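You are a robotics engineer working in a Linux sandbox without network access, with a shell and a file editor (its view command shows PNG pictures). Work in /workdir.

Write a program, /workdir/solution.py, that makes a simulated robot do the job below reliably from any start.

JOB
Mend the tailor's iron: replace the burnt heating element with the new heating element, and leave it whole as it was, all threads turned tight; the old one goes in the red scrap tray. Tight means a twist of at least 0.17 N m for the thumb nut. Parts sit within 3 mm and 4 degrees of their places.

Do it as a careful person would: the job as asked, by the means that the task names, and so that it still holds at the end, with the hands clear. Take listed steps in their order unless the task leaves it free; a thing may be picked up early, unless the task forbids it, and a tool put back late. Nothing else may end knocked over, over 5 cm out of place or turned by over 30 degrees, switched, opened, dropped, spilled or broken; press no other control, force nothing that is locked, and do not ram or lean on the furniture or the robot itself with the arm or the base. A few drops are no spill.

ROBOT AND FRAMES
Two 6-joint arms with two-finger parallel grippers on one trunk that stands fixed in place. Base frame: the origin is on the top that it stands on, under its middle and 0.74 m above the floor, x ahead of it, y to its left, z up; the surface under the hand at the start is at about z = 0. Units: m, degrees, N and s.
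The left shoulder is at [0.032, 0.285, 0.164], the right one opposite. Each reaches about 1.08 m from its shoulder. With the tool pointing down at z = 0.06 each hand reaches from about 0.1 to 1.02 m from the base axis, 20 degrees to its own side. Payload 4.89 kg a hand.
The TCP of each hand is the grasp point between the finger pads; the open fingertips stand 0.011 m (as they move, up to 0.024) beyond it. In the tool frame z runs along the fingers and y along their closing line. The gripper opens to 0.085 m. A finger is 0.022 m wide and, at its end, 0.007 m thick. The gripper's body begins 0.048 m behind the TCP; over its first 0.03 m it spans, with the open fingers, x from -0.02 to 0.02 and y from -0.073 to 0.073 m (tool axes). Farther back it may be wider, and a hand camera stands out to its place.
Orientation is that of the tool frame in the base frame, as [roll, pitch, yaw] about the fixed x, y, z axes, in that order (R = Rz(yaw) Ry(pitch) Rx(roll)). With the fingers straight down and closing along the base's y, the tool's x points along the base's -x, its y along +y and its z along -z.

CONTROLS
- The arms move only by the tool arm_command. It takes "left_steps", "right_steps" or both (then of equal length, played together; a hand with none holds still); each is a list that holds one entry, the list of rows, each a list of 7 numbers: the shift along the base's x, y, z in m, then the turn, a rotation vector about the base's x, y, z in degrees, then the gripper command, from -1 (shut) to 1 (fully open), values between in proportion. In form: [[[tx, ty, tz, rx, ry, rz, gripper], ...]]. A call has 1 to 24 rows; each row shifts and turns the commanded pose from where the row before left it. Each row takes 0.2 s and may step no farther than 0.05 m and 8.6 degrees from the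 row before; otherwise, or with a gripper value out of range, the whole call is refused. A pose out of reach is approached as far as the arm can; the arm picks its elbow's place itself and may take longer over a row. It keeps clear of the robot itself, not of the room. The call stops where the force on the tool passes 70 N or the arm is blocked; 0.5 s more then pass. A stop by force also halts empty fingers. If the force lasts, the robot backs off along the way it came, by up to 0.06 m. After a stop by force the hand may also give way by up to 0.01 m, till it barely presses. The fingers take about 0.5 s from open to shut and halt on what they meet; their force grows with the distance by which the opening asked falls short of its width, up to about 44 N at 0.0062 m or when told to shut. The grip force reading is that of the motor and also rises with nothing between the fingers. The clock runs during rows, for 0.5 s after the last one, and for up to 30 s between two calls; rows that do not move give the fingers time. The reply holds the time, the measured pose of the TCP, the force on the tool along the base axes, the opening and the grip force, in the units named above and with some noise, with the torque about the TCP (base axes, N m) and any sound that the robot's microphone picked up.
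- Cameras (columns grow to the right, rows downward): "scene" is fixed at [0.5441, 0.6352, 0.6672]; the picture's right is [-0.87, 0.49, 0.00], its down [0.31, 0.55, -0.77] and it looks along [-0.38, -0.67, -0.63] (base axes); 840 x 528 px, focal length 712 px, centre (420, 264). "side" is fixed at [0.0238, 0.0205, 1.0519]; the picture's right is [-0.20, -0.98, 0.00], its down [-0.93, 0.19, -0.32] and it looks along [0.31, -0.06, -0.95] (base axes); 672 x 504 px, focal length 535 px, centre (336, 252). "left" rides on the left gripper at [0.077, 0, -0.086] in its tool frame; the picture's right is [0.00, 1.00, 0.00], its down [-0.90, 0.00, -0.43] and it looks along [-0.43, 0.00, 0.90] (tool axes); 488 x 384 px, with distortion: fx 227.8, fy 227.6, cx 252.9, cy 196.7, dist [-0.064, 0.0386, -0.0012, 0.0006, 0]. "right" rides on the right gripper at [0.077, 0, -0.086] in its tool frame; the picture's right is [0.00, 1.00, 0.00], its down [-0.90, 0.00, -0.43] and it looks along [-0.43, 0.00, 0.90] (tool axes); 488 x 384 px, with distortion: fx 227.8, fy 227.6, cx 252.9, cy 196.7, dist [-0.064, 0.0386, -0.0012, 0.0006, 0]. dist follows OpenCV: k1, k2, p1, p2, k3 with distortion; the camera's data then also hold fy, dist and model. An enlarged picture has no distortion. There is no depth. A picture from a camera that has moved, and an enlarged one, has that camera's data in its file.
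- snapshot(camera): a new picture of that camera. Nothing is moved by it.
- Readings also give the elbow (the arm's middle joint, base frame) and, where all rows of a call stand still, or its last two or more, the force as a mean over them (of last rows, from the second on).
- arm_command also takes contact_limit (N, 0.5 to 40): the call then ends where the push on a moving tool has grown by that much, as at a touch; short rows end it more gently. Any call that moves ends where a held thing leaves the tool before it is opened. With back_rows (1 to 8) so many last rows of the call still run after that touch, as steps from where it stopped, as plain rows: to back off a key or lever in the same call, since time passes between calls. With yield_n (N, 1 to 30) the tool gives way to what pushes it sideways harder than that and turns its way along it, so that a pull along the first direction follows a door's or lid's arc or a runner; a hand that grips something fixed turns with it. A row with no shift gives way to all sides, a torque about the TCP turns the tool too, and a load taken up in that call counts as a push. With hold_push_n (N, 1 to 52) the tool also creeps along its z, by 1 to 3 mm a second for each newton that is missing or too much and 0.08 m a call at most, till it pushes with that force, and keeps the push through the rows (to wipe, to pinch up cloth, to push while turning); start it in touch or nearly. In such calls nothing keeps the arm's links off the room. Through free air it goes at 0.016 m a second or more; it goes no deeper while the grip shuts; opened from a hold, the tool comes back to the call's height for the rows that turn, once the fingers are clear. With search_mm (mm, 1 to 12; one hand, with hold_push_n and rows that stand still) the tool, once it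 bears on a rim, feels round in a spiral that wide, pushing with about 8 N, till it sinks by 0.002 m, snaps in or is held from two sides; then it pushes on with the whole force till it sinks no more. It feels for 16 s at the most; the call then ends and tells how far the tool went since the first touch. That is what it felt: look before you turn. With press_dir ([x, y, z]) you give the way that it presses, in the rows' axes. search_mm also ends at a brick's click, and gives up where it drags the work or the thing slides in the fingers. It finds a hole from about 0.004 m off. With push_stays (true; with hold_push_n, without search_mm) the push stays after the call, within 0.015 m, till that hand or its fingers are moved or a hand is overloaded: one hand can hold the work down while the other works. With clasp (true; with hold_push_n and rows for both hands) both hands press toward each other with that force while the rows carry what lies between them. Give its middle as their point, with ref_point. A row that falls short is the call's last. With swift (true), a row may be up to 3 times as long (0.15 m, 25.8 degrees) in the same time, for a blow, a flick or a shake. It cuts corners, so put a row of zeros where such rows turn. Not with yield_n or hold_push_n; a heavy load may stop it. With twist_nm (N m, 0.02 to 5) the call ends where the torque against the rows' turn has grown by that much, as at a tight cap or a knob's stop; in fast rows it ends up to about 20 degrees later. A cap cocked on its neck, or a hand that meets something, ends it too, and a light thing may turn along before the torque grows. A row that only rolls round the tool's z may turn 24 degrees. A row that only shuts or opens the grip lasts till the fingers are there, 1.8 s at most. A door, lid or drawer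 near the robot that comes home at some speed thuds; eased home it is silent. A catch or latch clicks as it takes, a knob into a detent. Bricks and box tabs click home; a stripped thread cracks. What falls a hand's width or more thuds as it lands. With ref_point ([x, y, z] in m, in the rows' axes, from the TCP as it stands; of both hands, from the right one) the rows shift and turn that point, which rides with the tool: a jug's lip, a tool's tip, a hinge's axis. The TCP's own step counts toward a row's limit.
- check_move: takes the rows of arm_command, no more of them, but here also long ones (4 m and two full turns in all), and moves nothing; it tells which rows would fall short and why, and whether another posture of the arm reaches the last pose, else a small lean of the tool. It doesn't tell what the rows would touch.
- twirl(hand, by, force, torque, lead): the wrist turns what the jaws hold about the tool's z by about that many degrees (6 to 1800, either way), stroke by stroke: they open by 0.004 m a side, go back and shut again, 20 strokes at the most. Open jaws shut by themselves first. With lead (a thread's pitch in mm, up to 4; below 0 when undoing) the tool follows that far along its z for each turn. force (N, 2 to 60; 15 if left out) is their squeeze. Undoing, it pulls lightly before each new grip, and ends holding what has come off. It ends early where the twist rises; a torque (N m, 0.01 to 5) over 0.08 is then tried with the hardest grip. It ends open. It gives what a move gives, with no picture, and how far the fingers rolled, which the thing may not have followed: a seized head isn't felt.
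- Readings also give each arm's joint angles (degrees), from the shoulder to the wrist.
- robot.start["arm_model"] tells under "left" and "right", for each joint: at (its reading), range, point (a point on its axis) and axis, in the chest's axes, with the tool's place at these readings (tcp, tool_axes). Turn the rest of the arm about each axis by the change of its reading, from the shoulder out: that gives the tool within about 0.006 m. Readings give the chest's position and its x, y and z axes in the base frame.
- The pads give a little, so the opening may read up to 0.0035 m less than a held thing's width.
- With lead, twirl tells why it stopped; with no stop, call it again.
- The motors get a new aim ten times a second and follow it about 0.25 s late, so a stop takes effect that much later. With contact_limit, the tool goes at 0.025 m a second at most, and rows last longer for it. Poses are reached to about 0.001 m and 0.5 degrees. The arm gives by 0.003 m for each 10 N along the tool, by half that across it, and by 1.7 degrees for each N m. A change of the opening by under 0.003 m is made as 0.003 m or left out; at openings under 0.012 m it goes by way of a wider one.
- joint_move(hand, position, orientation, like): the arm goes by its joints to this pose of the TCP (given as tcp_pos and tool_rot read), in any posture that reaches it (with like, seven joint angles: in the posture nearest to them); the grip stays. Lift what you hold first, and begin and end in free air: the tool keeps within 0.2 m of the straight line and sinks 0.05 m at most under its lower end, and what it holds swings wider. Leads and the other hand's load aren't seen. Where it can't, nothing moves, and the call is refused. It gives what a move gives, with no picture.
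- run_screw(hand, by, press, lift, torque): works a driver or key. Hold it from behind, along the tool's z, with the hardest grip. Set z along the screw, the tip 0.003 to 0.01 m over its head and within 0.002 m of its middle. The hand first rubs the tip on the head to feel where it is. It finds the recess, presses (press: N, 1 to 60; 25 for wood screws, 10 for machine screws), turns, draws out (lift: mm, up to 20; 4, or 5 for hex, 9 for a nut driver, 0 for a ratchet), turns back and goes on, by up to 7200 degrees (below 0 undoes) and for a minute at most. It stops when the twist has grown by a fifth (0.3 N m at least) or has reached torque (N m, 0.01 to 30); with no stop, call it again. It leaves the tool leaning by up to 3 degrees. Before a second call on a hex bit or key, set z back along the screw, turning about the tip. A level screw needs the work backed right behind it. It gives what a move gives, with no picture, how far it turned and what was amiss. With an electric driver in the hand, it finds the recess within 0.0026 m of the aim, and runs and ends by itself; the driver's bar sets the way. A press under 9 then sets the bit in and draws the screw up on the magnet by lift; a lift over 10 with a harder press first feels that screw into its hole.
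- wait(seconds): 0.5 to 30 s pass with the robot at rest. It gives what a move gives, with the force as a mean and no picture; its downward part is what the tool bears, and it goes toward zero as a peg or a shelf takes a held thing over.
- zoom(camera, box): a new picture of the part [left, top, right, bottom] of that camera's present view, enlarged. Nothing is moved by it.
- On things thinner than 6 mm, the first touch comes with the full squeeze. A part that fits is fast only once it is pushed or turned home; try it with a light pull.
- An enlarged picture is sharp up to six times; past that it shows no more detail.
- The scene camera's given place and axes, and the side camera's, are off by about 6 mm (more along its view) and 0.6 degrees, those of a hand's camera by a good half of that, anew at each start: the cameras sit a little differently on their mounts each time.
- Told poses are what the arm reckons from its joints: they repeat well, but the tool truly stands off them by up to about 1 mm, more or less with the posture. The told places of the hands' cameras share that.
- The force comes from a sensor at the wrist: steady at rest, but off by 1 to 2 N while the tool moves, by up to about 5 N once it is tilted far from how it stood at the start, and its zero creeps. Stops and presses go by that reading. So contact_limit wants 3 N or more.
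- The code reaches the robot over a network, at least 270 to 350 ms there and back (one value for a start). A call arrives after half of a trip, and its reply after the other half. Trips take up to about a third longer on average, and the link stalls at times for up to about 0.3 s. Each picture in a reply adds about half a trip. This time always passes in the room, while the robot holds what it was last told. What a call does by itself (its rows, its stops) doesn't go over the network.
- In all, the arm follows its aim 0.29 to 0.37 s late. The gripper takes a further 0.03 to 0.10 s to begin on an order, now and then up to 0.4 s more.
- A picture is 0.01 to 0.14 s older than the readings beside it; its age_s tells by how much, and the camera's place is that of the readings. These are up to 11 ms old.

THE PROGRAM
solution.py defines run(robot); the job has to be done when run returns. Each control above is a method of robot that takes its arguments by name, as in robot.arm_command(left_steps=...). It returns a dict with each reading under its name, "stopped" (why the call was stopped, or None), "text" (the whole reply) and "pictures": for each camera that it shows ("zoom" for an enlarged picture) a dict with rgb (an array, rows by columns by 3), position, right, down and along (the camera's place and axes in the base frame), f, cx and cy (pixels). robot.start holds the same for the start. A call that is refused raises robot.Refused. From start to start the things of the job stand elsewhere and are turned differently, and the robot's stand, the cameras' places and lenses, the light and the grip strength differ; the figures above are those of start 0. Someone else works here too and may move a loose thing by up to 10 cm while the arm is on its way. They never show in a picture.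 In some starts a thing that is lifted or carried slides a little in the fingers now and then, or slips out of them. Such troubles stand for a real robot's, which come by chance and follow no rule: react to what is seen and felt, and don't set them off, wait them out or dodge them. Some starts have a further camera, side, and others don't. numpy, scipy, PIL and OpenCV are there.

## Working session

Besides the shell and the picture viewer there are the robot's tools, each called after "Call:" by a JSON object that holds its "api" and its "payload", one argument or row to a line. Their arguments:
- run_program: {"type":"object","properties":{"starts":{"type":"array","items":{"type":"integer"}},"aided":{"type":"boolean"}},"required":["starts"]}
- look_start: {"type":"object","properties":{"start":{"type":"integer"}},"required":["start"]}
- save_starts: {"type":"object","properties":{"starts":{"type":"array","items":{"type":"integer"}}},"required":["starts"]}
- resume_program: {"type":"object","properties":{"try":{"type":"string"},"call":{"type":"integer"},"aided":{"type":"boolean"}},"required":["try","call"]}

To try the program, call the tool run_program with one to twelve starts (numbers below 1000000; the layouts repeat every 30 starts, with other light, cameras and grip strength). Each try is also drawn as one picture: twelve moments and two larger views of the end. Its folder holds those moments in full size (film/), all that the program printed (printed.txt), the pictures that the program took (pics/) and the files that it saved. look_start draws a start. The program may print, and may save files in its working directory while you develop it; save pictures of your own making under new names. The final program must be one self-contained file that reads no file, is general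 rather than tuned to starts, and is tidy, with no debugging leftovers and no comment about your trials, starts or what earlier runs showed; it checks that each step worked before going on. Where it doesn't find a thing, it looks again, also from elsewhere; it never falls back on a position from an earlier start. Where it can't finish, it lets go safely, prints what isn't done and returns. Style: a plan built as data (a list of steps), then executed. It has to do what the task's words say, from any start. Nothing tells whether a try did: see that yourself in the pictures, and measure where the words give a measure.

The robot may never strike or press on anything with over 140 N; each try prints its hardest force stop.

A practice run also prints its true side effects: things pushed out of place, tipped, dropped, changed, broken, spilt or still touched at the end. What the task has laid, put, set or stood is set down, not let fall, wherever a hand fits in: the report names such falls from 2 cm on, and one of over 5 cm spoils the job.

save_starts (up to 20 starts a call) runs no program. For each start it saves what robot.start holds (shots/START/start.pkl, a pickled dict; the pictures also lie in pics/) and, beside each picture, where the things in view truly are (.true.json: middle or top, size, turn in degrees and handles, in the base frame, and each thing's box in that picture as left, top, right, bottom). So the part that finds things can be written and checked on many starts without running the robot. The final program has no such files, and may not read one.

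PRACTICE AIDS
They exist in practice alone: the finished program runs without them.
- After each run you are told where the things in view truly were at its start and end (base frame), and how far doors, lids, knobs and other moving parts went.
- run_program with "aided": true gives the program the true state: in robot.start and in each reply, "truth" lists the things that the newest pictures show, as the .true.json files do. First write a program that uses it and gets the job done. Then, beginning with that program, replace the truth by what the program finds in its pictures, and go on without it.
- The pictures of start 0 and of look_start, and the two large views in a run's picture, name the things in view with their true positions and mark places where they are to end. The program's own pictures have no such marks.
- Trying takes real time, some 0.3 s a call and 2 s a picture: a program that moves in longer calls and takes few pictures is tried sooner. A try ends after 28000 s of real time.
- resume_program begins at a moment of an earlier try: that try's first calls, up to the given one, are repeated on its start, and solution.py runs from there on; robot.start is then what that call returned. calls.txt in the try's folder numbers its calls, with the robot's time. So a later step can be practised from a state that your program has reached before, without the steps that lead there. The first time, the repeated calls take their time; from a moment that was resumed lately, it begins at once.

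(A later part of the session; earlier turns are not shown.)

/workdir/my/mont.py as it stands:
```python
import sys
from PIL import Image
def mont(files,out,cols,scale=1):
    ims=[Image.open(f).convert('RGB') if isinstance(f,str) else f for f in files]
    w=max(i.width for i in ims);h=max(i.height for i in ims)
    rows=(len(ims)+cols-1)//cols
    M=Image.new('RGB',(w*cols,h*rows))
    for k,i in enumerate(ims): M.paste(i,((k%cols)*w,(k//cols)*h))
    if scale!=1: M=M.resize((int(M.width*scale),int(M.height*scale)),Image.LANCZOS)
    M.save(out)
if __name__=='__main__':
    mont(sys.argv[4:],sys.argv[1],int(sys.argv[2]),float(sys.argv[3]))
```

```bash
cd /workdir; cat > my/tab.py <<'E'
import json,glob,pickle,os
for s in sorted(int(x) for x in os.listdir('shots')):
    T={}
    for f in glob.glob(f'shots/{s}/pics/*.true.json'):
        for t in json.load(open(f))['things']:
            k=t['name']
            if k=='thumb nut': k+=str(t['centre'][1]>-0.02)
            T[k]=t
    d=pickle.load(open(f'shots/{s}/start.pkl','rb'))
    def g(k):
        t=T.get(k)
        return '-' if t is None else f"{t.get('centre')} {t['yaw']:.0f}"
    e=T.get('new heating element',{})
    print(s,'H',g('iron hood'),'E',g('new heating element'),e.get('tilt'),'T',g('scrap tray'),'L',g('leaflet'),len(d['pictures']),[k for k in T if k not in('iron hood','new heating element','scrap tray','leaflet','red scrap tray inside','thumb nutTrue','thumb nutFalse')], [round(x,2) for x in d['left_tcp_pos']+d['right_tcp_pos']],T['iron hood']['size'][0],e.get('size',[0])[0])
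E
python3 my/tab.py
```

```text
0 H [0.24, -0.026, 0.076] -90 E [0.265, -0.315, 0.024] -99 4 T [0.305, 0.245, 0.014] -90 L [0.531, -0.128, 0.133] -90 4 [] [0.53, 0.19, 0.31, 0.52, -0.21, 0.4] 0.275 0.238
1 H [0.29, 0.074, 0.076] -90 E [0.333, -0.237, 0.024] 122 6 T [0.355, 0.345, 0.014] -90 L [0.587, -0.053, 0.133] -92 4 ['element rest'] [0.61, 0.44, 0.33, 0.46, -0.12, 0.39] 0.275 0.238
2 H [0.29, -0.076, 0.076] -90 E [0.204, -0.3, 0.022] -178 4 T [0.355, 0.195, 0.014] -90 L [0.589, -0.227, 0.133] -89 4 ['element rest'] [0.55, 0.13, 0.36, 0.51, -0.42, 0.36] 0.275 0.238
3 H [0.29, 0.074, 0.076] -90 E [0.231, -0.175, 0.023] 176 5 T [0.355, 0.345, 0.014] -90 L [0.538, 0.014, 0.133] -96 4 ['element rest', 'iron soleplate'] [0.5, 0.37, 0.4, 0.56, -0.07, 0.32] 0.275 0.238
4 H [0.29, -0.076, 0.076] -90 E [0.307, -0.397, 0.022] -55 7 T [0.355, 0.195, 0.014] -90 L [0.578, -0.137, 0.133] -93 4 ['iron soleplate'] [0.55, 0.11, 0.34, 0.58, -0.51, 0.37] 0.275 0.238
5 H [0.24, 0.024, 0.076] -90 E [0.307, -0.269, 0.026] 44 0 T - L [0.548, -0.114, 0.133] -88 4 ['element rest'] [0.63, 0.35, 0.32, 0.52, -0.21, 0.33] 0.275 0.238
6 H [0.29, -0.076, 0.076] -90 E [0.348, -0.447, 0.02] -49 5 T [0.355, 0.195, 0.014] -90 L [0.597, -0.129, 0.133] -92 4 ['element rest', 'iron soleplate'] [0.47, 0.03, 0.4, 0.45, -0.33, 0.39] 0.275 0.238
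7 H [0.29, 0.024, 0.076] -90 E [0.276, -0.298, 0.025] 144 6 T [0.355, 0.295, 0.014] -90 L [0.605, -0.015, 0.133] -92 4 ['element rest', 'iron soleplate'] [0.5, 0.26, 0.35, 0.46, -0.13, 0.41] 0.275 0.238
8 H [0.29, 0.024, 0.076] -90 E [0.265, -0.292, 0.026] -16 6 T [0.355, 0.295, 0.014] -90 L [0.547, -0.052, 0.133] -100 4 ['element rest'] [0.51, 0.23, 0.4, 0.59, -0.19, 0.32] 0.275 0.238
9 H [0.29, -0.076, 0.076] -90 E [0.321, -0.43, 0.021] -50 7 T [0.355, 0.195, 0.014] -90 L [0.563, -0.222, 0.133] -93 4 ['element rest'] [0.55, 0.12, 0.35, 0.61, -0.42, 0.33] 0.275 0.238
10 H [0.29, 0.024, 0.076] -90 E [0.296, -0.321, 0.022] -40 10 T [0.355, 0.295, 0.014] -90 L [0.547, -0.108, 0.133] -94 4 ['element rest'] [0.56, 0.25, 0.4, 0.62, -0.17, 0.3] 0.275 0.238
11 H [0.29, 0.024, 0.076] -90 E [0.36, -0.276, 0.024] -145 6 T [0.355, 0.295, 0.014] -90 L [0.606, -0.019, 0.133] -89 4 ['element rest', 'iron soleplate'] [0.53, 0.3, 0.39, 0.46, -0.12, 0.38] 0.275 0.238
12 H [0.29, 0.074, 0.076] -90 E [0.309, -0.185, 0.026] 24 0 T [0.355, 0.345, 0.014] -90 L [0.611, -0.01, 0.133] -89 4 ['valve weight', 'element rest', 'iron soleplate'] [0.47, 0.4, 0.34, 0.47, -0.07, 0.39] 0.275 0.238
13 H [0.24, -0.026, 0.076] -90 E [0.208, -0.26, 0.026] 166 0 T [0.305, 0.245, 0.014] -90 L [0.535, -0.161, 0.133] -85 4 ['element rest'] [0.54, 0.16, 0.33, 0.56, -0.26, 0.33] 0.275 0.238
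14 H [0.29, -0.026, 0.076] -90 E [0.262, -0.304, 0.026] -26 6 T [0.355, 0.245, 0.014] -90 L [0.543, -0.131, 0.133] -81 4 ['element rest', 'iron soleplate'] [0.53, 0.19, 0.34, 0.5, -0.26, 0.35] 0.275 0.238
15 H [0.29, -0.026, 0.076] -90 E [0.378, -0.364, 0.022] -78 11 T [0.355, 0.245, 0.014] -90 L [0.579, -0.113, 0.133] -93 4 ['element rest'] [0.53, 0.19, 0.4, 0.54, -0.35, 0.37] 0.275 0.238
16 H [0.29, 0.024, 0.076] -90 E [0.373, -0.307, 0.022] -175 12 T [0.355, 0.295, 0.014] -90 L [0.614, -0.01, 0.133] -90 4 ['element rest'] [0.56, 0.35, 0.34, 0.54, -0.16, 0.37] 0.275 0.238
17 H [0.29, 0.024, 0.076] -90 E [0.362, -0.333, 0.022] -119 5 T [0.355, 0.295, 0.014] -90 L [0.613, -0.018, 0.133] -89 4 ['element rest', 'iron soleplate'] [0.52, 0.2, 0.4, 0.46, -0.12, 0.39] 0.275 0.238
18 H [0.29, -0.026, 0.076] -90 E [0.35, -0.331, 0.026] -44 0 T [0.355, 0.245, 0.014] -90 L [0.598, -0.098, 0.133] -92 4 ['element rest'] [0.52, 0.22, 0.37, 0.5, -0.26, 0.4] 0.275 0.238
19 H [0.29, 0.024, 0.076] -90 E [0.284, -0.3, 0.025] 138 6 T [0.355, 0.295, 0.014] -90 L [0.573, -0.033, 0.133] -96 4 ['element rest', 'iron soleplate'] [0.51, 0.24, 0.41, 0.54, -0.15, 0.34] 0.275 0.238
20 H [0.24, 0.024, 0.076] -90 E [0.294, -0.355, 0.02] -52 6 T [0.305, 0.295, 0.014] -90 L [0.531, -0.091, 0.133] -90 4 ['element rest'] [0.48, 0.29, 0.37, 0.53, -0.19, 0.37] 0.275 0.238
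21 H [0.24, 0.024, 0.076] -90 E [0.174, -0.266, 0.023] 174 5 T [0.305, 0.295, 0.014] -90 L [0.521, -0.029, 0.133] -100 4 ['element rest'] [0.51, 0.33, 0.35, 0.55, -0.13, 0.31] 0.275 0.238
22 H [0.29, 0.024, 0.076] -90 E [0.251, -0.307, 0.022] -169 12 T [0.355, 0.295, 0.014] -90 L [0.57, -0.084, 0.133] -80 4 ['element rest'] [0.61, 0.31, 0.33, 0.46, -0.13, 0.41] 0.275 0.238
23 H [0.24, 0.024, 0.076] -90 E [0.237, -0.212, 0.026] -5 0 T [0.305, 0.295, 0.014] -90 L [0.515, -0.107, 0.133] -89 4 ['element rest'] [0.48, 0.28, 0.34, 0.55, -0.1, 0.32] 0.275 0.238
24 H [0.24, 0.024, 0.076] -90 E [0.326, -0.316, 0.022] 13 10 T [0.305, 0.295, 0.014] -90 L [0.553, -0.009, 0.133] -90 4 ['element rest'] [0.57, 0.35, 0.36, 0.57, -0.21, 0.3] 0.275 0.238
25 H [0.29, 0.024, 0.076] -90 E [0.228, -0.234, 0.023] 163 5 T [0.355, 0.295, 0.014] -90 L [0.584, -0.106, 0.133] -92 4 ['element rest', 'iron soleplate'] [0.56, 0.37, 0.34, 0.55, -0.12, 0.35] 0.275 0.238
26 H [0.29, 0.024, 0.076] -90 E [0.305, -0.291, 0.026] 148 8 T [0.355, 0.295, 0.014] -90 L [0.563, -0.04, 0.133] -94 4 ['element rest', 'iron soleplate'] [0.61, 0.32, 0.36, 0.46, -0.11, 0.39] 0.275 0.238
27 H [0.29, -0.026, 0.076] -90 E [0.391, -0.31, 0.026] 78 0 T [0.355, 0.245, 0.014] -90 L [0.596, -0.133, 0.133] -85 4 ['iron soleplate', 'element rest'] [0.45, 0.14, 0.39, 0.59, -0.24, 0.37] 0.275 0.238
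28 H [0.29, -0.126, 0.076] -90 E [0.245, -0.414, 0.022] -88 12 T [0.355, 0.145, 0.014] -90 L [0.551, -0.223, 0.133] -91 4 ['element rest', 'iron soleplate'] [0.56, -0.0, 0.32, 0.52, -0.42, 0.31] 0.275 0.238
29 H [0.29, -0.076, 0.076] -90 E [0.281, -0.316, 0.026] -167 0 T [0.355, 0.195, 0.014] -90 L [0.58, -0.232, 0.133] -85 4 ['element rest', 'iron soleplate'] [0.47, 0.08, 0.38, 0.52, -0.29, 0.31] 0.275 0.238
30 H [0.24, -0.026, 0.076] -90 E [0.265, -0.315, 0.024] -99 4 T [0.305, 0.245, 0.014] -90 L [0.531, -0.128, 0.133] -90 4 ['element rest'] [0.54, 0.16, 0.34, 0.51, -0.24, 0.36] 0.275 0.238
31 H [0.29, 0.074, 0.076] -90 E [0.333, -0.237, 0.024] 122 6 T - L [0.587, -0.053, 0.133] -92 4 ['element rest', 'iron soleplate'] [0.56, 0.39, 0.41, 0.55, -0.12, 0.32] 0.275 0.238
60 H [0.24, -0.026, 0.076] -90 E [0.265, -0.315, 0.024] -99 4 T [0.305, 0.245, 0.014] -90 L [0.531, -0.128, 0.133] -90 4 ['element rest'] [0.54, 0.14, 0.36, 0.49, -0.28, 0.36] 0.275 0.238
61 H [0.29, 0.074, 0.076] -90 E [0.333, -0.237, 0.024] 122 6 T [0.355, 0.345, 0.014] -90 L [0.587, -0.053, 0.133] -92 4 ['element rest', 'iron soleplate'] [0.6, 0.49, 0.33, 0.55, -0.11, 0.32] 0.275 0.238
```

```bash
cd /workdir; python3 - <<'E'
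import json,glob,os
for s in [3,4,12,28]:
    T={}
    for f in glob.glob(f'shots/{s}/pics/*.true.json'):
        for t in json.load(open(f))['things']:
            t.pop('box',None)
            T[json.dumps(t)]=1
    print(s); print('\n'.join(T))
import pickle
for s in range(0,30,3):
    d=pickle.load(open(f'shots/{s}/start.pkl','rb'))
    print(s,d['chest position'],d['arm_model']['right']['point'][0],[(c,p['rgb'].shape[:2],p['f'],p['cx'],p['cy'],p.get('dist')) for c,p in d['pictures'].items() if c in('left','right')])
E
cat > solution.py <<'E'
import numpy as np
from scipy.spatial.transform import Rotation as Rot
def run(robot):
    st=robot.start
    print([a for a in dir(robot) if not a.startswith('_')])
    def go(h,p,rpy,g=1):
        nonlocal st
        p0=np.array(st[h+'_tcp_pos']);R0=Rot.from_euler('xyz',st[h+'_tool_rot'],degrees=True)
        rv=(Rot.from_euler('xyz',rpy,degrees=True)*R0.inv()).as_rotvec(degrees=True)
        d=np.array(p)-p0
        n=int(max(1,np.ceil(np.linalg.norm(d)/0.04),np.ceil(np.linalg.norm(rv)/8)))
        st=robot.arm_command(**{h+'_steps':[[list(d/n)+list(rv/n)+[g]]*n]})
        print(st['text'],list(st['pictures']))
    z=robot.zoom(camera='side',box=[235,57,472,230])
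    print(z['text'],{k:(v if k!='rgb' else v.shape) for k,v in z['pictures']['zoom'].items()})
    z=robot.zoom(camera='side',box=[255,255,425,375])
    go('right',[0.30,-0.12,0.36],[180,0,180])
    go('right',[0.30,-0.02,0.22],[180,0,180])
    z=robot.snapshot(camera='right')
    print(z['text'])
    z=robot.zoom(camera='right',box=[100,60,400,296])
    print(z['text'],{k:(v if k!='rgb' else v.shape) for k,v in z['pictures']['zoom'].items()})
    go('right',[0.30,-0.3,0.22],[180,0,180])
    z=robot.zoom(camera='right',box=[100,60,400,296])
E
```

```text
3
{"name": "new heating element", "centre": [0.231, -0.175, 0.023], "size": [0.238, 0.098, 0.024], "yaw": 176.0, "tilt": 5, "foot_top_z": [0.0, 0.047]}
{"name": "iron hood", "centre": [0.29, 0.074, 0.076], "size": [0.275, 0.114, 0.099], "yaw": -90.0, "tilt": 0, "foot_top_z": [0.026, 0.125]}
{"name": "thumb nut", "centre": [0.29, 0.176, 0.071], "size": [0.024, 0.024, 0.018], "yaw": -90.0, "tilt": 0, "foot_top_z": [0.062, 0.08]}
{"name": "thumb nut", "centre": [0.29, -0.012, 0.071], "size": [0.024, 0.024, 0.018], "yaw": -90.0, "tilt": 0, "foot_top_z": [0.062, 0.08]}
{"name": "red scrap tray inside", "top": [0.355, 0.345, 0.004], "size": [0.144, 0.284], "yaw": -90.0}
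{"name": "leaflet", "centre": [0.538, 0.014, 0.133], "size": [0.42, 0.193, 0.265], "yaw": -96.0, "tilt": 0, "foot_top_z": [0.0, 0.265]}
{"name": "element rest", "centre": [0.33, -0.19, 0.007], "size": [0.09, 0.132, 0.014], "yaw": -90.0, "tilt": 0, "foot_top_z": [0.0, 0.014]}
{"name": "scrap tray", "centre": [0.355, 0.345, 0.014], "size": [0.15, 0.29, 0.028], "yaw": -90.0, "tilt": 0, "foot_top_z": [0.0, 0.028]}
{"name": "iron soleplate", "centre": [0.29, 0.065, 0.043], "size": [0.26, 0.116, 0.062], "yaw": -90.0, "tilt": 0, "foot_top_z": [0.012, 0.074]}
4
{"name": "new heating element", "centre": [0.307, -0.397, 0.022], "size": [0.238, 0.098, 0.024], "yaw": -55.0, "tilt": 7, "foot_top_z": [-0.004, 0.049]}
{"name": "iron hood", "centre": [0.29, -0.076, 0.076], "size": [0.275, 0.114, 0.099], "yaw": -90.0, "tilt": 0, "foot_top_z": [0.026, 0.125]}
{"name": "thumb nut", "centre": [0.29, 0.026, 0.071], "size": [0.024, 0.024, 0.018], "yaw": -90.0, "tilt": 0, "foot_top_z": [0.062, 0.08]}
{"name": "thumb nut", "centre": [0.29, -0.162, 0.071], "size": [0.024, 0.024, 0.018], "yaw": -90.0, "tilt": 0, "foot_top_z": [0.062, 0.08]}
{"name": "red scrap tray inside", "top": [0.355, 0.195, 0.004], "size": [0.144, 0.284], "yaw": -90.0}
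{"name": "leaflet", "centre": [0.578, -0.137, 0.133], "size": [0.42, 0.193, 0.265], "yaw": -93.0, "tilt": 0, "foot_top_z": [0.0, 0.265]}
{"name": "scrap tray", "centre": [0.355, 0.195, 0.014], "size": [0.15, 0.29, 0.028], "yaw": -90.0, "tilt": 0, "foot_top_z": [0.0, 0.028]}
{"name": "iron soleplate", "centre": [0.29, -0.085, 0.043], "size": [0.26, 0.116, 0.062], "yaw": -90.0, "tilt": 0, "foot_top_z": [0.012, 0.074]}
12
{"name": "new heating element", "centre": [0.309, -0.185, 0.026], "size": [0.238, 0.098, 0.024], "yaw": 24.0, "tilt": 0, "foot_top_z": [0.014, 0.039]}
{"name": "iron hood", "centre": [0.29, 0.074, 0.076], "size": [0.275, 0.114, 0.099], "yaw": -90.0, "tilt": 0, "foot_top_z": [0.026, 0.125]}
{"name": "thumb nut", "centre": [0.29, 0.176, 0.071], "size": [0.024, 0.024, 0.018], "yaw": -90.0, "tilt": 0, "foot_top_z": [0.062, 0.08]}
{"name": "thumb nut", "centre": [0.29, -0.012, 0.071], "size": [0.024, 0.024, 0.018], "yaw": -90.0, "tilt": 0, "foot_top_z": [0.062, 0.08]}
{"name": "red scrap tray inside", "top": [0.355, 0.345, 0.004], "size": [0.144, 0.284], "yaw": -90.0}
{"name": "leaflet", "centre": [0.611, -0.01, 0.133], "size": [0.42, 0.193, 0.265], "yaw": -89.0, "tilt": 0, "foot_top_z": [0.0, 0.265]}
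{"name": "scrap tray", "centre": [0.355, 0.345, 0.014], "size": [0.15, 0.29, 0.028], "yaw": -90.0, "tilt": 0, "foot_top_z": [0.0, 0.028]}
{"name": "valve weight", "centre": [0.345, 0.67, 0.027], "size": [0.028, 0.028, 0.033], "yaw": -90.0, "tilt": 0, "foot_top_z": [0.01, 0.043]}
{"name": "element rest", "centre": [0.33, -0.19, 0.007], "size": [0.09, 0.132, 0.014], "yaw": -90.0, "tilt": 0, "foot_top_z": [0.0, 0.014]}
{"name": "iron soleplate", "centre": [0.29, 0.065, 0.043], "size": [0.26, 0.116, 0.062], "yaw": -90.0, "tilt": 0, "foot_top_z": [0.012, 0.074]}
28
{"name": "new heating element", "centre": [0.245, -0.414, 0.022], "size": [0.238, 0.098, 0.024], "yaw": -88.0, "tilt": 12, "foot_top_z": [0.0, 0.045]}
{"name": "iron hood", "centre": [0.29, -0.126, 0.076], "size": [0.275, 0.114, 0.099], "yaw": -90.0, "tilt": 0, "foot_top_z": [0.026, 0.125]}
{"name": "thumb nut", "centre": [0.29, -0.024, 0.071], "size": [0.024, 0.024, 0.018], "yaw": -90.0, "tilt": 0, "foot_top_z": [0.062, 0.08]}
{"name": "thumb nut", "centre": [0.29, -0.212, 0.071], "size": [0.024, 0.024, 0.018], "yaw": -90.0, "tilt": 0, "foot_top_z": [0.062, 0.08]}
{"name": "red scrap tray inside", "top": [0.355, 0.145, 0.004], "size": [0.144, 0.284], "yaw": -90.0}
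{"name": "leaflet", "centre": [0.551, -0.223, 0.133], "size": [0.42, 0.193, 0.265], "yaw": -91.0, "tilt": 0, "foot_top_z": [0.0, 0.265]}
{"name": "element rest", "centre": [0.331, -0.39, 0.007], "size": [0.09, 0.132, 0.014], "yaw": -90.0, "tilt": 0, "foot_top_z": [0.0, 0.014]}
{"name": "scrap tray", "centre": [0.355, 0.145, 0.014], "size": [0.15, 0.29, 0.028], "yaw": -90.0, "tilt": 0, "foot_top_z": [0.0, 0.028]}
{"name": "iron soleplate", "centre": [0.29, -0.135, 0.043], "size": [0.26, 0.116, 0.062], "yaw": -90.0, "tilt": 0, "foot_top_z": [0.012, 0.074]}
0 [0.0001, 0.0003, 0.1639] [0.06, -0.42, 0.0] [('right', (384, 488), 227.8, 252.9, 196.7, array([-0.064 ,  0.0386, -0.0012,  0.0006,  0.    ])), ('left', (384, 488), 227.8, 252.9, 196.7, array([-0.064 ,  0.0386, -0.0012,  0.0006,  0.    ]))]
3 [0.0, -0.0001, 0.1638] [0.06, -0.42, 0.0] [('right', (384, 488), 227.8, 252.9, 196.7, array([-0.064 ,  0.0386, -0.0012,  0.0006,  0.    ])), ('left', (384, 488), 227.8, 252.9, 196.7, array([-0.064 ,  0.0386, -0.0012,  0.0006,  0.    ]))]
6 [0.0, 0.0001, 0.1639] [0.06, -0.42, 0.0] [('right', (384, 488), 227.8, 252.9, 196.7, array([-0.064 ,  0.0386, -0.0012,  0.0006,  0.    ])), ('left', (384, 488), 227.8, 252.9, 196.7, array([-0.064 ,  0.0386, -0.0012,  0.0006,  0.    ]))]
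9 [0.0, 0.0, 0.1639] [0.06, -0.42, 0.0] [('right', (384, 488), 227.8, 252.9, 196.7, array([-0.064 ,  0.0386, -0.0012,  0.0006,  0.    ])), ('left', (384, 488), 227.8, 252.9, 196.7, array([-0.064 ,  0.0386, -0.0012,  0.0006,  0.    ]))]
12 [-0.0002, -0.0, 0.1642] [0.06, -0.42, 0.0] [('right', (384, 488), 227.8, 252.9, 196.7, array([-0.064 ,  0.0386, -0.0012,  0.0006,  0.    ])), ('left', (384, 488), 227.8, 252.9, 196.7, array([-0.064 ,  0.0386, -0.0012,  0.0006,  0.    ]))]
15 [-0.0002, -0.0001, 0.164] [0.06, -0.42, 0.0] [('right', (384, 488), 227.8, 252.9, 196.7, array([-0.064 ,  0.0386, -0.0012,  0.0006,  0.    ])), ('left', (384, 488), 227.8, 252.9, 196.7, array([-0.064 ,  0.0386, -0.0012,  0.0006,  0.    ]))]
18 [-0.0001, -0.0001, 0.1639] [0.06, -0.42, 0.0] [('right', (384, 488), 227.8, 252.9, 196.7, array([-0.064 ,  0.0386, -0.0012,  0.0006,  0.    ])), ('left', (384, 488), 227.8, 252.9, 196.7, array([-0.064 ,  0.0386, -0.0012,  0.0006,  0.    ]))]
21 [0.0001, 0.0, 0.164] [0.06, -0.42, 0.0] [('right', (384, 488), 227.8, 252.9, 196.7, array([-0.064 ,  0.0386, -0.0012,  0.0006,  0.    ])), ('left', (384, 488), 227.8, 252.9, 196.7, array([-0.064 ,  0.0386, -0.0012,  0.0006,  0.    ]))]
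24 [0.0001, 0.0, 0.164] [0.06, -0.42, 0.0] [('right', (384, 488), 227.8, 252.9, 196.7, array([-0.064 ,  0.0386, -0.0012,  0.0006,  0.    ])), ('left', (384, 488), 227.8, 252.9, 196.7, array([-0.064 ,  0.0386, -0.0012,  0.0006,  0.    ]))]
27 [-0.0001, -0.0001, 0.1638] [0.06, -0.42, 0.0] [('right', (384, 488), 227.8, 252.9, 196.7, array([-0.064 ,  0.0386, -0.0012,  0.0006,  0.    ])), ('left', (384, 488), 227.8, 252.9, 196.7, array([-0.064 ,  0.0386, -0.0012,  0.0006,  0.    ]))]
```

Call:
{"api": "run_program", "payload": {
  "starts": [0],
  "aided": true
}}

```text
start 0: the program ran to its end; ended at 10 s after 8 calls; force stops 0; side effects: none; picture: runs/003_start0/film.png
truly, at the start (base frame, m): new heating element middle [0.265, -0.315, 0.024], turned -99.0 degrees; iron hood middle [0.24, -0.026, 0.076], turned -90.0 degrees; thumb nut middle [0.24, 0.076, 0.071], turned -90.0 degrees; thumb nut middle [0.24, -0.112, 0.071], turned -90.0 degrees; red scrap tray inside top [0.305, 0.245, 0.004], turned -90.0 degrees; leaflet middle [0.531, -0.128, 0.133], turned -90.0 degrees; scrap tray middle [0.305, 0.245, 0.014], turned -90.0 degrees
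truly, at the end (base frame, m): new heating element middle [0.265, -0.315, 0.024], turned -99.0 degrees; iron hood middle [0.24, -0.026, 0.076], turned -90.0 degrees; thumb nut middle [0.24, 0.076, 0.071], turned -90.0 degrees; thumb nut middle [0.24, -0.112, 0.071], turned -90.0 degrees; red scrap tray inside top [0.305, 0.245, 0.004], turned -90.0 degrees; element rest middle [0.28, -0.29, 0.007], turned -90.0 degrees; leaflet middle [0.531, -0.128, 0.133], turned -90.0 degrees; iron soleplate middle [0.24, -0.035, 0.043], turned -90.0 degrees; scrap tray middle [0.305, 0.245, 0.014], turned -90.0 degrees
left_gripper_width: 0.0853
left_gripper_force: 0.0
left_joint angles: [11.7, 2.3, 0.0, 93.2, 95.4, 90.0, 11.7]
left_elbow: [0.075, 0.41, 0.5889]
right_tcp_pos: [0.2994, -0.12, 0.3599]
right_tool_rot: [-179.9, 0.1, 180.0]
right_force: [0.7, -0.2, 0.2]
right_wrist_torque: [0.04, 0.1, 0.0]
right_gripper_width: 0.0853
right_gripper_force: 0.0
right_joint angles: [31.1, -17.9, 0.0, 103.1, 85.2, 90.1, 31.1]
right_elbow: [-0.056, -0.482, 0.5681]
right joints allow a turn about the tool's z of: [140.0, -200.0]
chest position: [0.0001, 0.0003, 0.1639]
chest axes: [[1.0, 0.0, 0.0], [0.0, 1.0, 0.0], [0.0, 0.0, 1.0]] []
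time: 5.5
left_tcp_pos: [0.5292, 0.1857, 0.309]
left_tool_rot: [180.0, -0.1, -180.0]
left_force: [-0.3, 0.2, 0.0]
left_wrist_torque: [-0.03, -0.04, 0.01]
left_gripper_width: 0.0853
left_gripper_force: 0.1
left_joint angles: [11.7, 2.3, 0.0, 93.2, 95.4, 90.0, 11.7]
left_elbow: [0.075, 0.41, 0.5889]
right_tcp_pos: [0.2996, -0.02, 0.22]
right_tool_rot: [-179.8, -0.1, 180.0]
right_force: [-0.2, -0.4, 0.6]
right_wrist_torque: [0.07, -0.05, 0.01]
right_gripper_width: 0.0853
right_gripper_force: 0.1
right_joint angles: [42.4, -3.2, 0.0, 111.9, 108.6, 90.1, 42.4]
right_elbow: [0.0382, -0.4312, 0.5881]
right joints allow a turn about the tool's z of: [130.0, -210.0]
chest position: [0.0001, 0.0003, 0.1639]
chest axes: [[1.0, 0.0, 0.0], [0.0, 1.0, 0.0], [0.0, 0.0, 1.0]] []
taken
1.58 times; it has an f, cx and cy of its own {'position': array([ 0.2237, -0.0196,  0.3063]), 'right': array([ 8.e-04,  1.e+00, -1.e-04]), 'down': array([ 9.028e-01, -7.000e-04,  4.301e-01]), 'along': array([ 4.301e-01, -4.000e-04, -9.028e-01]), 'f': 360.7, 'cx': 249.0, 'cy': 222.5, 'age_s': 0.08, 'rgb': (385, 488, 3)}
time: 9.4
left_tcp_pos: [0.5292, 0.1856, 0.309]
left_tool_rot: [180.0, -0.1, -180.0]
left_force: [-0.2, 0.3, 0.1]
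left_wrist_torque: [-0.04, -0.02, 0.01]
left_gripper_width: 0.0853
left_gripper_force: 0.1
left_joint angles: [11.7, 2.3, 0.0, 93.2, 95.4, 90.0, 11.7]
left_elbow: [0.075, 0.41, 0.5889]
right_tcp_pos: [0.3001, -0.2994, 0.2197]
right_tool_rot: [179.8, 0.0, 180.0]
right_force: [0.1, 0.4, -0.1]
right_wrist_torque: [-0.04, 0.01, 0.01]
right_gripper_width: 0.0853
right_gripper_force: 0.0
right_joint angles: [-3.4, -37.2, 0.0, 133.2, 95.9, 89.8, -3.5]
right_elbow: [-0.196, -0.3981, 0.5021]
right joints allow a turn about the tool's z of: [170.0, -170.0]
chest position: [0.0001, 0.0003, 0.1639]
chest axes: [[1.0, -0.0001, 0.0], [0.0001, 1.0, 0.0], [0.0, 0.0, 1.0]] []
```

```bash
cd /workdir; ls runs runs/*; ls runs/*/pics; head -5 runs/003_start0/printed.txt; cat runs/003_start0/calls.txt | cut -c1-200
```

```text
runs:
003_start0

runs/003_start0:
calls.txt
film
film.png
pics
printed.txt
solution.py
000_left.json
000_left.png
000_right.json
000_right.png
000_scene.json
000_scene.png
000_side.json
000_side.png
001_zoom.json
001_zoom.png
002_zoom.json
002_zoom.png
006_right.json
006_right.png
007_zoom.json
007_zoom.png
009_zoom.json
009_zoom.png
['Refused', 'start']
2.84 times; it has an f, cx and cy of its own {'position': array([0.0238, 0.0205, 1.0519]), 'right': array([-0.1983, -0.9801,  0.    ]), 'down': array([-0.9283,  0.1878, -0.3209]), 'along': array([ 0.3145, -0.0636, -0.9471]), 'f': 1517.0, 'cx': 286.4, 'cy': 559.6, 'age_s': 0.1, 'rgb': (504, 672, 3)}
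time: 3.5
left_tcp_pos: [0.5292, 0.1856, 0.3089]
left_tool_rot: [180.0, -0.1, -180.0]
1 0.4 s zoom
2 0.9 s zoom
3 3.5 s arm_command
4 5.5 s arm_command
5 5.9 s snapshot
6 6.5 s zoom
7 9.4 s arm_command
8 9.8 s zoom
```

```bash
cd /workdir; P=runs/003_start0/pics; python3 my/mont.py my/a.png 2 1.3 $P/001_zoom.png $P/002_zoom.png;  python3 my/mont.py my/b.png 3 1.3 $P/006_right.png $P/007_zoom.png $P/009_zoom.png
```

```text
(no output)
```

View /workdir/my/a.png

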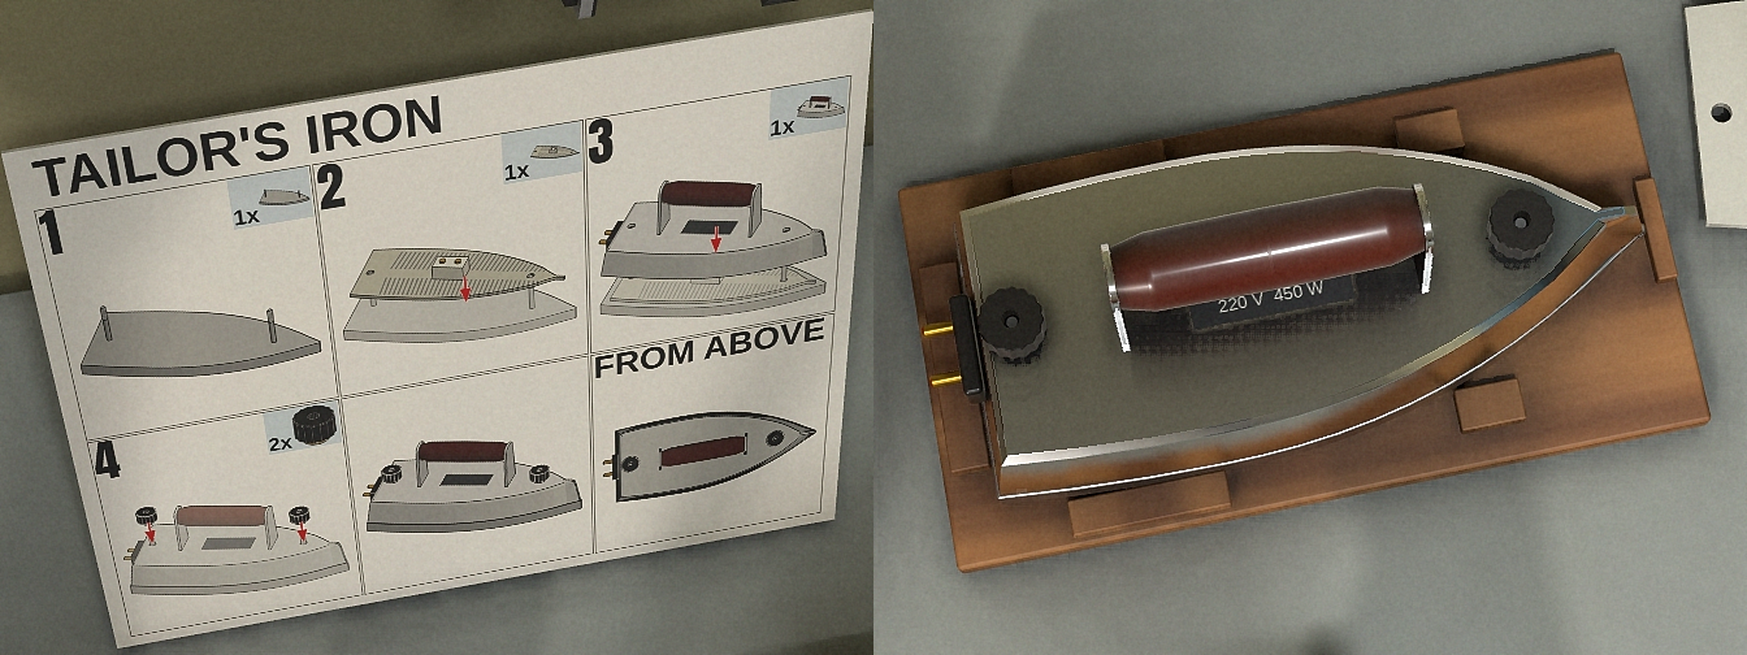

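View /workdir/my/b.png

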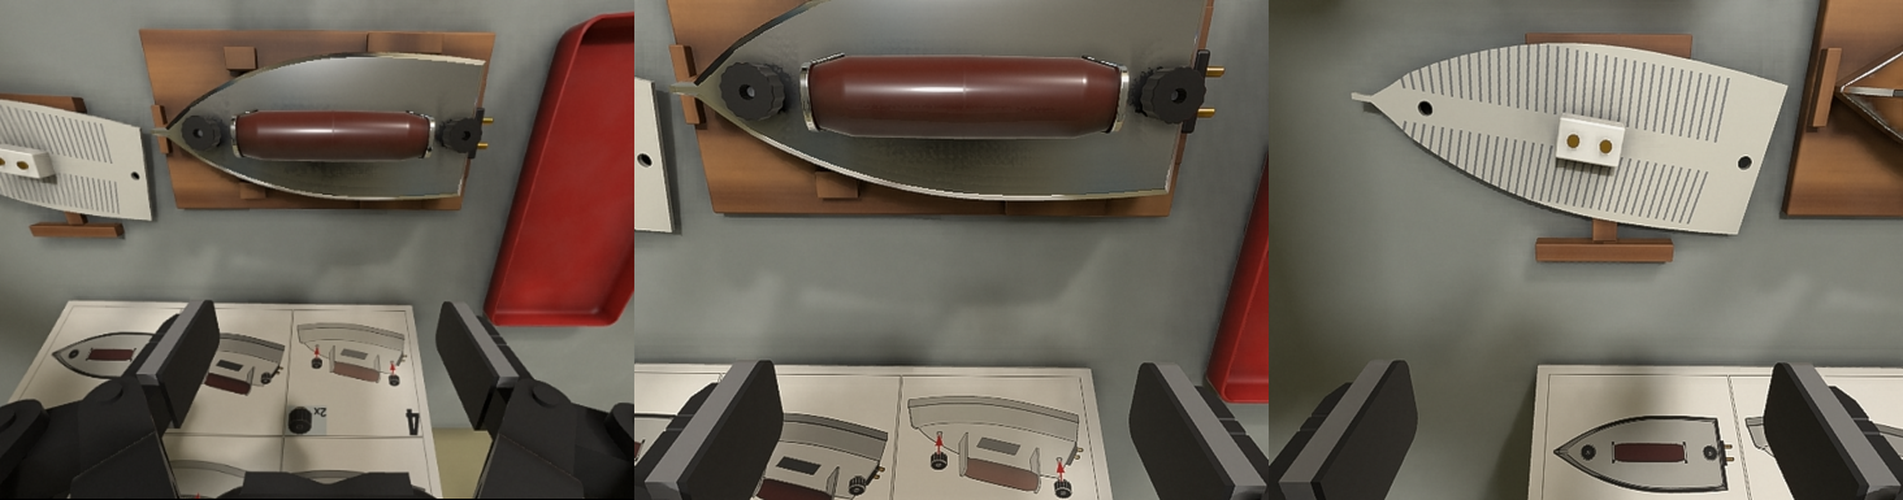

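```bash
cd /workdir
cat > my/lib0.py <<'E'
import numpy as np, json
from scipy.spatial.transform import Rotation as Rot
class B:
    def __init__(s,robot):
        s.r=robot; s.st=robot.start; s.g={'left':1,'right':1}
        if 'left_tcp_pos' not in s.st: s.st=robot.wait(seconds=0.5)
        for h in s.g:
            s.g[h]=-1 if s.st[h+'_gripper_force']>10 else float(np.clip(s.st[h+'_gripper_width']/0.085*2-1,-1,1))
    def log(s,h,tag=''):
        st=s.st
        extra=[l for l in st['text'].split('\n') if not l.startswith(('left','right','chest','time'))]
        print(tag,h,'t',st['time'],st[h+'_tcp_pos'],st[h+'_tool_rot'],'F',st[h+'_force'],'T',st[h+'_wrist_torque'],'w',st[h+'_gripper_width'],st[h+'_gripper_force'],'j6',st[h+'_joint angles'][6],st['stopped'],extra)
    def pos(s,h): return np.array(s.st[h+'_tcp_pos'])
    def rot(s,h): return Rot.from_euler('xyz',s.st[h+'_tool_rot'],degrees=True)
    def go(s,h,p,rpy,w=None,step=0.04,**k):
        if w is not None: s.g[h]=w/0.085*2-1
        if np.isscalar(rpy): rpy=[180,0,rpy]
        R=rpy if isinstance(rpy,Rot) else Rot.from_euler('xyz',rpy,degrees=True)
        rv=(R*s.rot(h).inv()).as_rotvec(degrees=True)
        d=np.array(p)-s.pos(h)
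        n=int(max(1,np.ceil(np.linalg.norm(d)/step),np.ceil(np.linalg.norm(rv)/8)))
        s.st=s.r.arm_command(**{h+'_steps':[[list(d/n)+list(rv/n)+[s.g[h]]]*n]},**k); s.log(h,'go')
    def rel(s,h,d,rv=(0,0,0),n=1,**k):
        s.st=s.r.arm_command(**{h+'_steps':[[list(np.array(d)/n)+list(np.array(rv)/n)+[s.g[h]]]*n]},**k); s.log(h,'rel')
    def grip(s,h,w):
        s.g[h]=w/0.085*2-1
        s.st=s.r.arm_command(**{h+'_steps':[[[0]*6+[s.g[h]]]*3]}); s.log(h,'grip')
    def twirl(s,h,**k):
        s.st=s.r.twirl(hand=h,**k); s.log(h,'twirl '+str(k))
        s.g[h]=-1 if s.st[h+'_gripper_width']<0.026 else s.st[h+'_gripper_width']/0.085*2-1
    def truth(s,cam='side',names=('thumb nut','iron hood','new heating element','burnt heating element','iron soleplate')):
        z=s.r.snapshot(camera=cam)
        for t in z.get('truth',[]):
            if t['name'] in names: print('   ',{k:v for k,v in t.items() if k not in('box',)})
        return z.get('truth')
    def zoomat(s,cam,P,mag,pic=None):
        if cam in('left','right'):
            R=s.rot(cam); c=R.inv().apply(np.array(P)-s.pos(cam))-[0.077,0,-0.086]
            x,y,z=c[1],c@[-0.903,0,-0.43],c@[-0.43,0,0.903]; u,v=252.9+227.8*x/z,196.7+227.8*y/z; W,H=488,384
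        else:
            p=pic or s.r.snapshot(camera=cam)['pictures'][cam]; c=np.array(P)-p['position']
            u,v=p['cx']+p['f']*(c@p['right'])/(c@p['along']),p['cy']+p['f']*(c@p['down'])/(c@p['along']); H,W=p['rgb'].shape[:2]
        w,hh=W/mag/2,H/mag/2; u=np.clip(u,w,W-w); v=np.clip(v,hh,H-hh)
        return s.r.zoom(camera=cam,box=[int(u-w),int(v-hh),int(u+w),int(v+hh)])
E
cat > my/e.py <<'E'
def run(robot):
    b=B(robot); h='right'
    b.go(h,[0.24,-0.112,0.36],270,w=0.045)
    b.go(h,[0.24,-0.112,0.14],270)
    robot.snapshot(camera=h); b.zoomat(h,[0.24,-0.112,0.08],5)
    b.go(h,[0.24,-0.112,0.095],270,w=0.034)
    b.go(h,[0.24,-0.112,0.070],270,step=0.003,contact_limit=4)
    b.rel(h,[0,0,0.003])
    robot.snapshot(camera=h)
    b.twirl(h,by=-90,lead=-1.0)
    b.truth()
    b.twirl(h,by=-90,lead=-1.0,torque=0.6)
    b.truth()
    b.twirl(h,by=-720,lead=-1.0,torque=0.6)
    b.truth()
    print(b.st['text'])
E
cat my/lib0.py my/e.py > solution.py
```

```text
(no output)
```

Call:
{"api": "run_program", "payload": {
  "starts": [0],
  "aided": true
}}

```text
start 0: the program ran to its end; ended at 106 s after 14 calls; force stops 0; side effects: tailor hood is still touched; picture: runs/004_start0/film.png
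truly, at the start (base frame, m): new heating element middle [0.265, -0.315, 0.024], turned -99.0 degrees; iron hood middle [0.24, -0.026, 0.076], turned -90.0 degrees; thumb nut middle [0.24, 0.076, 0.071], turned -90.0 degrees; thumb nut middle [0.24, -0.112, 0.071], turned -90.0 degrees; red scrap tray inside top [0.305, 0.245, 0.004], turned -90.0 degrees; leaflet middle [0.531, -0.128, 0.133], turned -90.0 degrees; scrap tray middle [0.305, 0.245, 0.014], turned -90.0 degrees
truly, at the end (base frame, m): new heating element middle [0.265, -0.315, 0.024], turned -99.0 degrees; iron hood middle [0.242, -0.027, 0.076], turned -89.0 degrees; thumb nut middle [0.239, 0.076, 0.071], turned -89.0 degrees; thumb nut middle [0.242, -0.112, 0.071], turned -32.0 degrees; red scrap tray inside top [0.305, 0.245, 0.004], turned -90.0 degrees; iron soleplate middle [0.241, -0.035, 0.043], turned -89.0 degrees; element rest middle [0.28, -0.29, 0.007], turned -90.0 degrees; leaflet middle [0.531, -0.128, 0.133], turned -90.0 degrees; scrap tray middle [0.305, 0.245, 0.014], turned -90.0 degrees
, 'yaw': -91.0, 'tilt': 0, 'foot_top_z': [0.026, 0.125]}
    {'name': 'thumb nut', 'centre': [0.24, 0.076, 0.071], 'size': [0.024, 0.024, 0.018], 'yaw': -91.0, 'tilt': 0, 'foot_top_z': [0.062, 0.08]}
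    {'name': 'thumb nut', 'centre': [0.238, -0.112, 0.071], 'size': [0.024, 0.024, 0.018], 'yaw': 4.0, 'tilt': 0, 'foot_top_z': [0.062, 0.08]}
    {'name': 'iron soleplate', 'centre': [0.239, -0.035, 0.043], 'size': [0.26, 0.116, 0.062], 'yaw': -91.0, 'tilt': 0, 'foot_top_z': [0.012, 0.074]}
twirl {'by': -720, 'lead': -1.0, 'torque': 0.6} right t 105.5 [0.251, -0.1145, 0.1252] [-179.4, -4.5, 159.3] F [2.9, 0.9, 0.2] T [0.05, -0.09, -0.13] w 0.0853 0.8 j6 54.3 the force on the tool changed by as much as was asked; the commanded pose is now the measured one ['stopped: the force on the tool changed by as much as was asked; the commanded pose is now the measured one', 'fingers rolled: 0.0', 'strokes: 0']
    {'name': 'new heating element', 'centre': [0.265, -0.315, 0.024], 'size': [0.238, 0.098, 0.024], 'yaw': -99.0, 'tilt': 4, 'foot_top_z': [0.007, 0.04]}
    {'name': 'iron hood', 'centre': [0.242, -0.027, 0.076], 'size': [0.275, 0.114, 0.099], 'yaw': -89.0, 'tilt': 0, 'foot_top_z': [0.026, 0.125]}
    {'name': 'thumb nut', 'centre': [0.239, 0.076, 0.071], 'size': [0.024, 0.024, 0.018], 'yaw': -89.0, 'tilt': 0, 'foot_top_z': [0.062, 0.08]}
    {'name': 'thumb nut', 'centre': [0.242, -0.112, 0.071], 'size': [0.024, 0.024, 0.018], 'yaw': -32.0, 'tilt': 0, 'foot_top_z': [0.062, 0.08]}
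    {'name': 'iron soleplate', 'centre': [0.241, -0.035, 0.043], 'size': [0.26, 0.116, 0.062], 'yaw': -89.0, 'tilt': 0, 'foot_top_z': [0.012, 0.074]}
time: 105.5
left_tcp_pos: [0.5292, 0.1857, 0.309]
left_tool_rot: [180.0, -0.1, -180.0]
left_force: [-0.2, -0.2, 0.1]
left_wrist_torque: [0.07, -0.03, -0.01]
left_gripper_width: 0.0853
left_gripper_force: 0.1
left_joint angles: [11.7, 2.3, 0.0, 93.2, 95.4, 90.0, 11.7]
left_elbow: [0.075, 0.41, 0.5889]
right_tcp_pos: [0.251, -0.1145, 0.1252]
right_tool_rot: [-179.4, -4.5, 159.3]
right_force: [2.9, 0.9, 0.2]
right_wrist_torque: [0.05, -0.09, -0.13]
right_gripper_width: 0.0853
right_gripper_force: 0.8
right_joint angles: [33.7, -12.4, 0.0, 134.3, 118.8, 86.6, 54.3]
right_elbow: [-0.0201, -0.465, 0.5792]
chest position: [0.0001, 0.0003, 0.1639]
chest axes: [[1.0, 0.0, 0.0], [0.0, 1.0, 0.0], [0.0, 0.0, 1.0]]
stopped: the force on the tool changed by as much as was asked; the commanded pose is now the measured one
fingers rolled: 0.0
strokes: 0
```

```bash
cd /workdir; grep -v "element\|soleplate\|0.076," runs/004_start0/printed.txt | cut -c1-420 | head -14; P=runs/004_start0; ls $P/film $P/pics/*.png
```

```text
go right t 3.4 [0.2396, -0.1126, 0.3606] [-180.0, 0.2, -90.1] F [-0.2, 0.1, -0.3] T [0.0, -0.03, 0.0] w 0.0454 0.1 j6 -52.4 None []
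go right t 5.6 [0.24, -0.112, 0.1396] [-180.0, 0.1, -90.0] F [-0.2, 0.2, 0.3] T [-0.02, -0.02, 0.01] w 0.0454 0.1 j6 -52.3 None []
go right t 8.1 [0.2406, -0.1122, 0.0955] [179.8, -0.3, -90.0] F [-0.1, -0.1, 0.4] T [0.02, -0.02, 0.01] w 0.0346 0.0 j6 -52.3 None []
go right t 10.1 [0.2404, -0.1117, 0.0852] [179.9, -0.3, -90.0] F [0.3, -0.1, 1.1] T [0.05, -0.04, 0.01] w 0.0346 0.7 j6 -52.2 stopped in row 6 (right hand): the force on the tool changed by as much as was asked; the commanded pose now lies on the row's line, as far along as the tool got ["stopped in row 6 (right hand): the force on the tool changed by as much as was asked; the commanded pose now lies on the row's lin
rel right t 11.3 [0.2402, -0.1116, 0.0884] [179.8, -0.3, -90.0] F [0.1, 0.2, 0.3] T [-0.02, 0.0, 0.0] w 0.0346 0.1 j6 -52.2 None []
twirl {'by': -90, 'lead': -1.0} right t 51.2 [0.2462, -0.1143, 0.094] [179.3, 2.4, -20.4] F [-0.3, 0.2, -0.4] T [-0.02, -0.04, 0.02] w 0.036 0.1 j6 -124.2 it turns too hard, or the strokes slip, at about 1.43 N m ['fingers rolled: -68.0', 'strokes: 6', 'stopped: it turns too hard, or the strokes slip, at about 1.43 N m']
    {'name': 'iron hood', 'centre': [0.238, -0.026, 0.076], 'size': [0.275, 0.114, 0.099], 'yaw': -91.0, 'tilt': 0, 'foot_top_z': [0.026, 0.125]}
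    {'name': 'thumb nut', 'centre': [0.238, -0.112, 0.071], 'size': [0.024, 0.024, 0.018], 'yaw': 2.0, 'tilt': 0, 'foot_top_z': [0.062, 0.08]}
twirl {'by': -90, 'lead': -1.0, 'torque': 0.6} right t 63.9 [0.247, -0.1143, 0.0941] [179.4, 4.1, -18.3] F [-0.2, -0.3, -0.6] T [0.04, -0.02, 0.01] w 0.0338 0.0 j6 -127.3 the twist at the wrist rose to the torque asked for ['fingers rolled: -1.0', 'strokes: 2', 'stopped: the twist at the wrist rose to the torque asked for']
    {'name': 'iron hood', 'centre': [0.238, -0.026, 0.076], 'size': [0.275, 0.114, 0.099], 'yaw': -91.0, 'tilt': 0, 'foot_top_z': [0.026, 0.125]}
    {'name': 'thumb nut', 'centre': [0.238, -0.112, 0.071], 'size': [0.024, 0.024, 0.018], 'yaw': 4.0, 'tilt': 0, 'foot_top_z': [0.062, 0.08]}
twirl {'by': -720, 'lead': -1.0, 'torque': 0.6} right t 105.5 [0.251, -0.1145, 0.1252] [-179.4, -4.5, 159.3] F [2.9, 0.9, 0.2] T [0.05, -0.09, -0.13] w 0.0853 0.8 j6 54.3 the force on the tool changed by as much as was asked; the commanded pose is now the measured one ['stopped: the force on the tool changed by as much as was asked; the commanded pose is now the measured one', 'fingers rolled: 0.0', 'strokes: 0']
    {'name': 'iron hood', 'centre': [0.242, -0.027, 0.076], 'size': [0.275, 0.114, 0.099], 'yaw': -89.0, 'tilt': 0, 'foot_top_z': [0.026, 0.125]}
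    {'name': 'thumb nut', 'centre': [0.242, -0.112, 0.071], 'size': [0.024, 0.024, 0.018], 'yaw': -32.0, 'tilt': 0, 'foot_top_z': [0.062, 0.08]}
runs/004_start0/pics/000_left.png
runs/004_start0/pics/000_right.png
runs/004_start0/pics/000_scene.png
runs/004_start0/pics/000_side.png
runs/004_start0/pics/004_right.png
runs/004_start0/pics/005_zoom.png
runs/004_start0/pics/010_right.png
runs/004_start0/pics/013_side.png
runs/004_start0/pics/016_side.png
runs/004_start0/pics/019_side.png

runs/004_start0/film:
00_0s.png
01_6s.png
02_6s.png
03_11s.png
04_11s.png
05_51s.png
06_51s.png
07_64s.png
08_64s.png
09_105s.png
10_105s.png
11_106s.png
```

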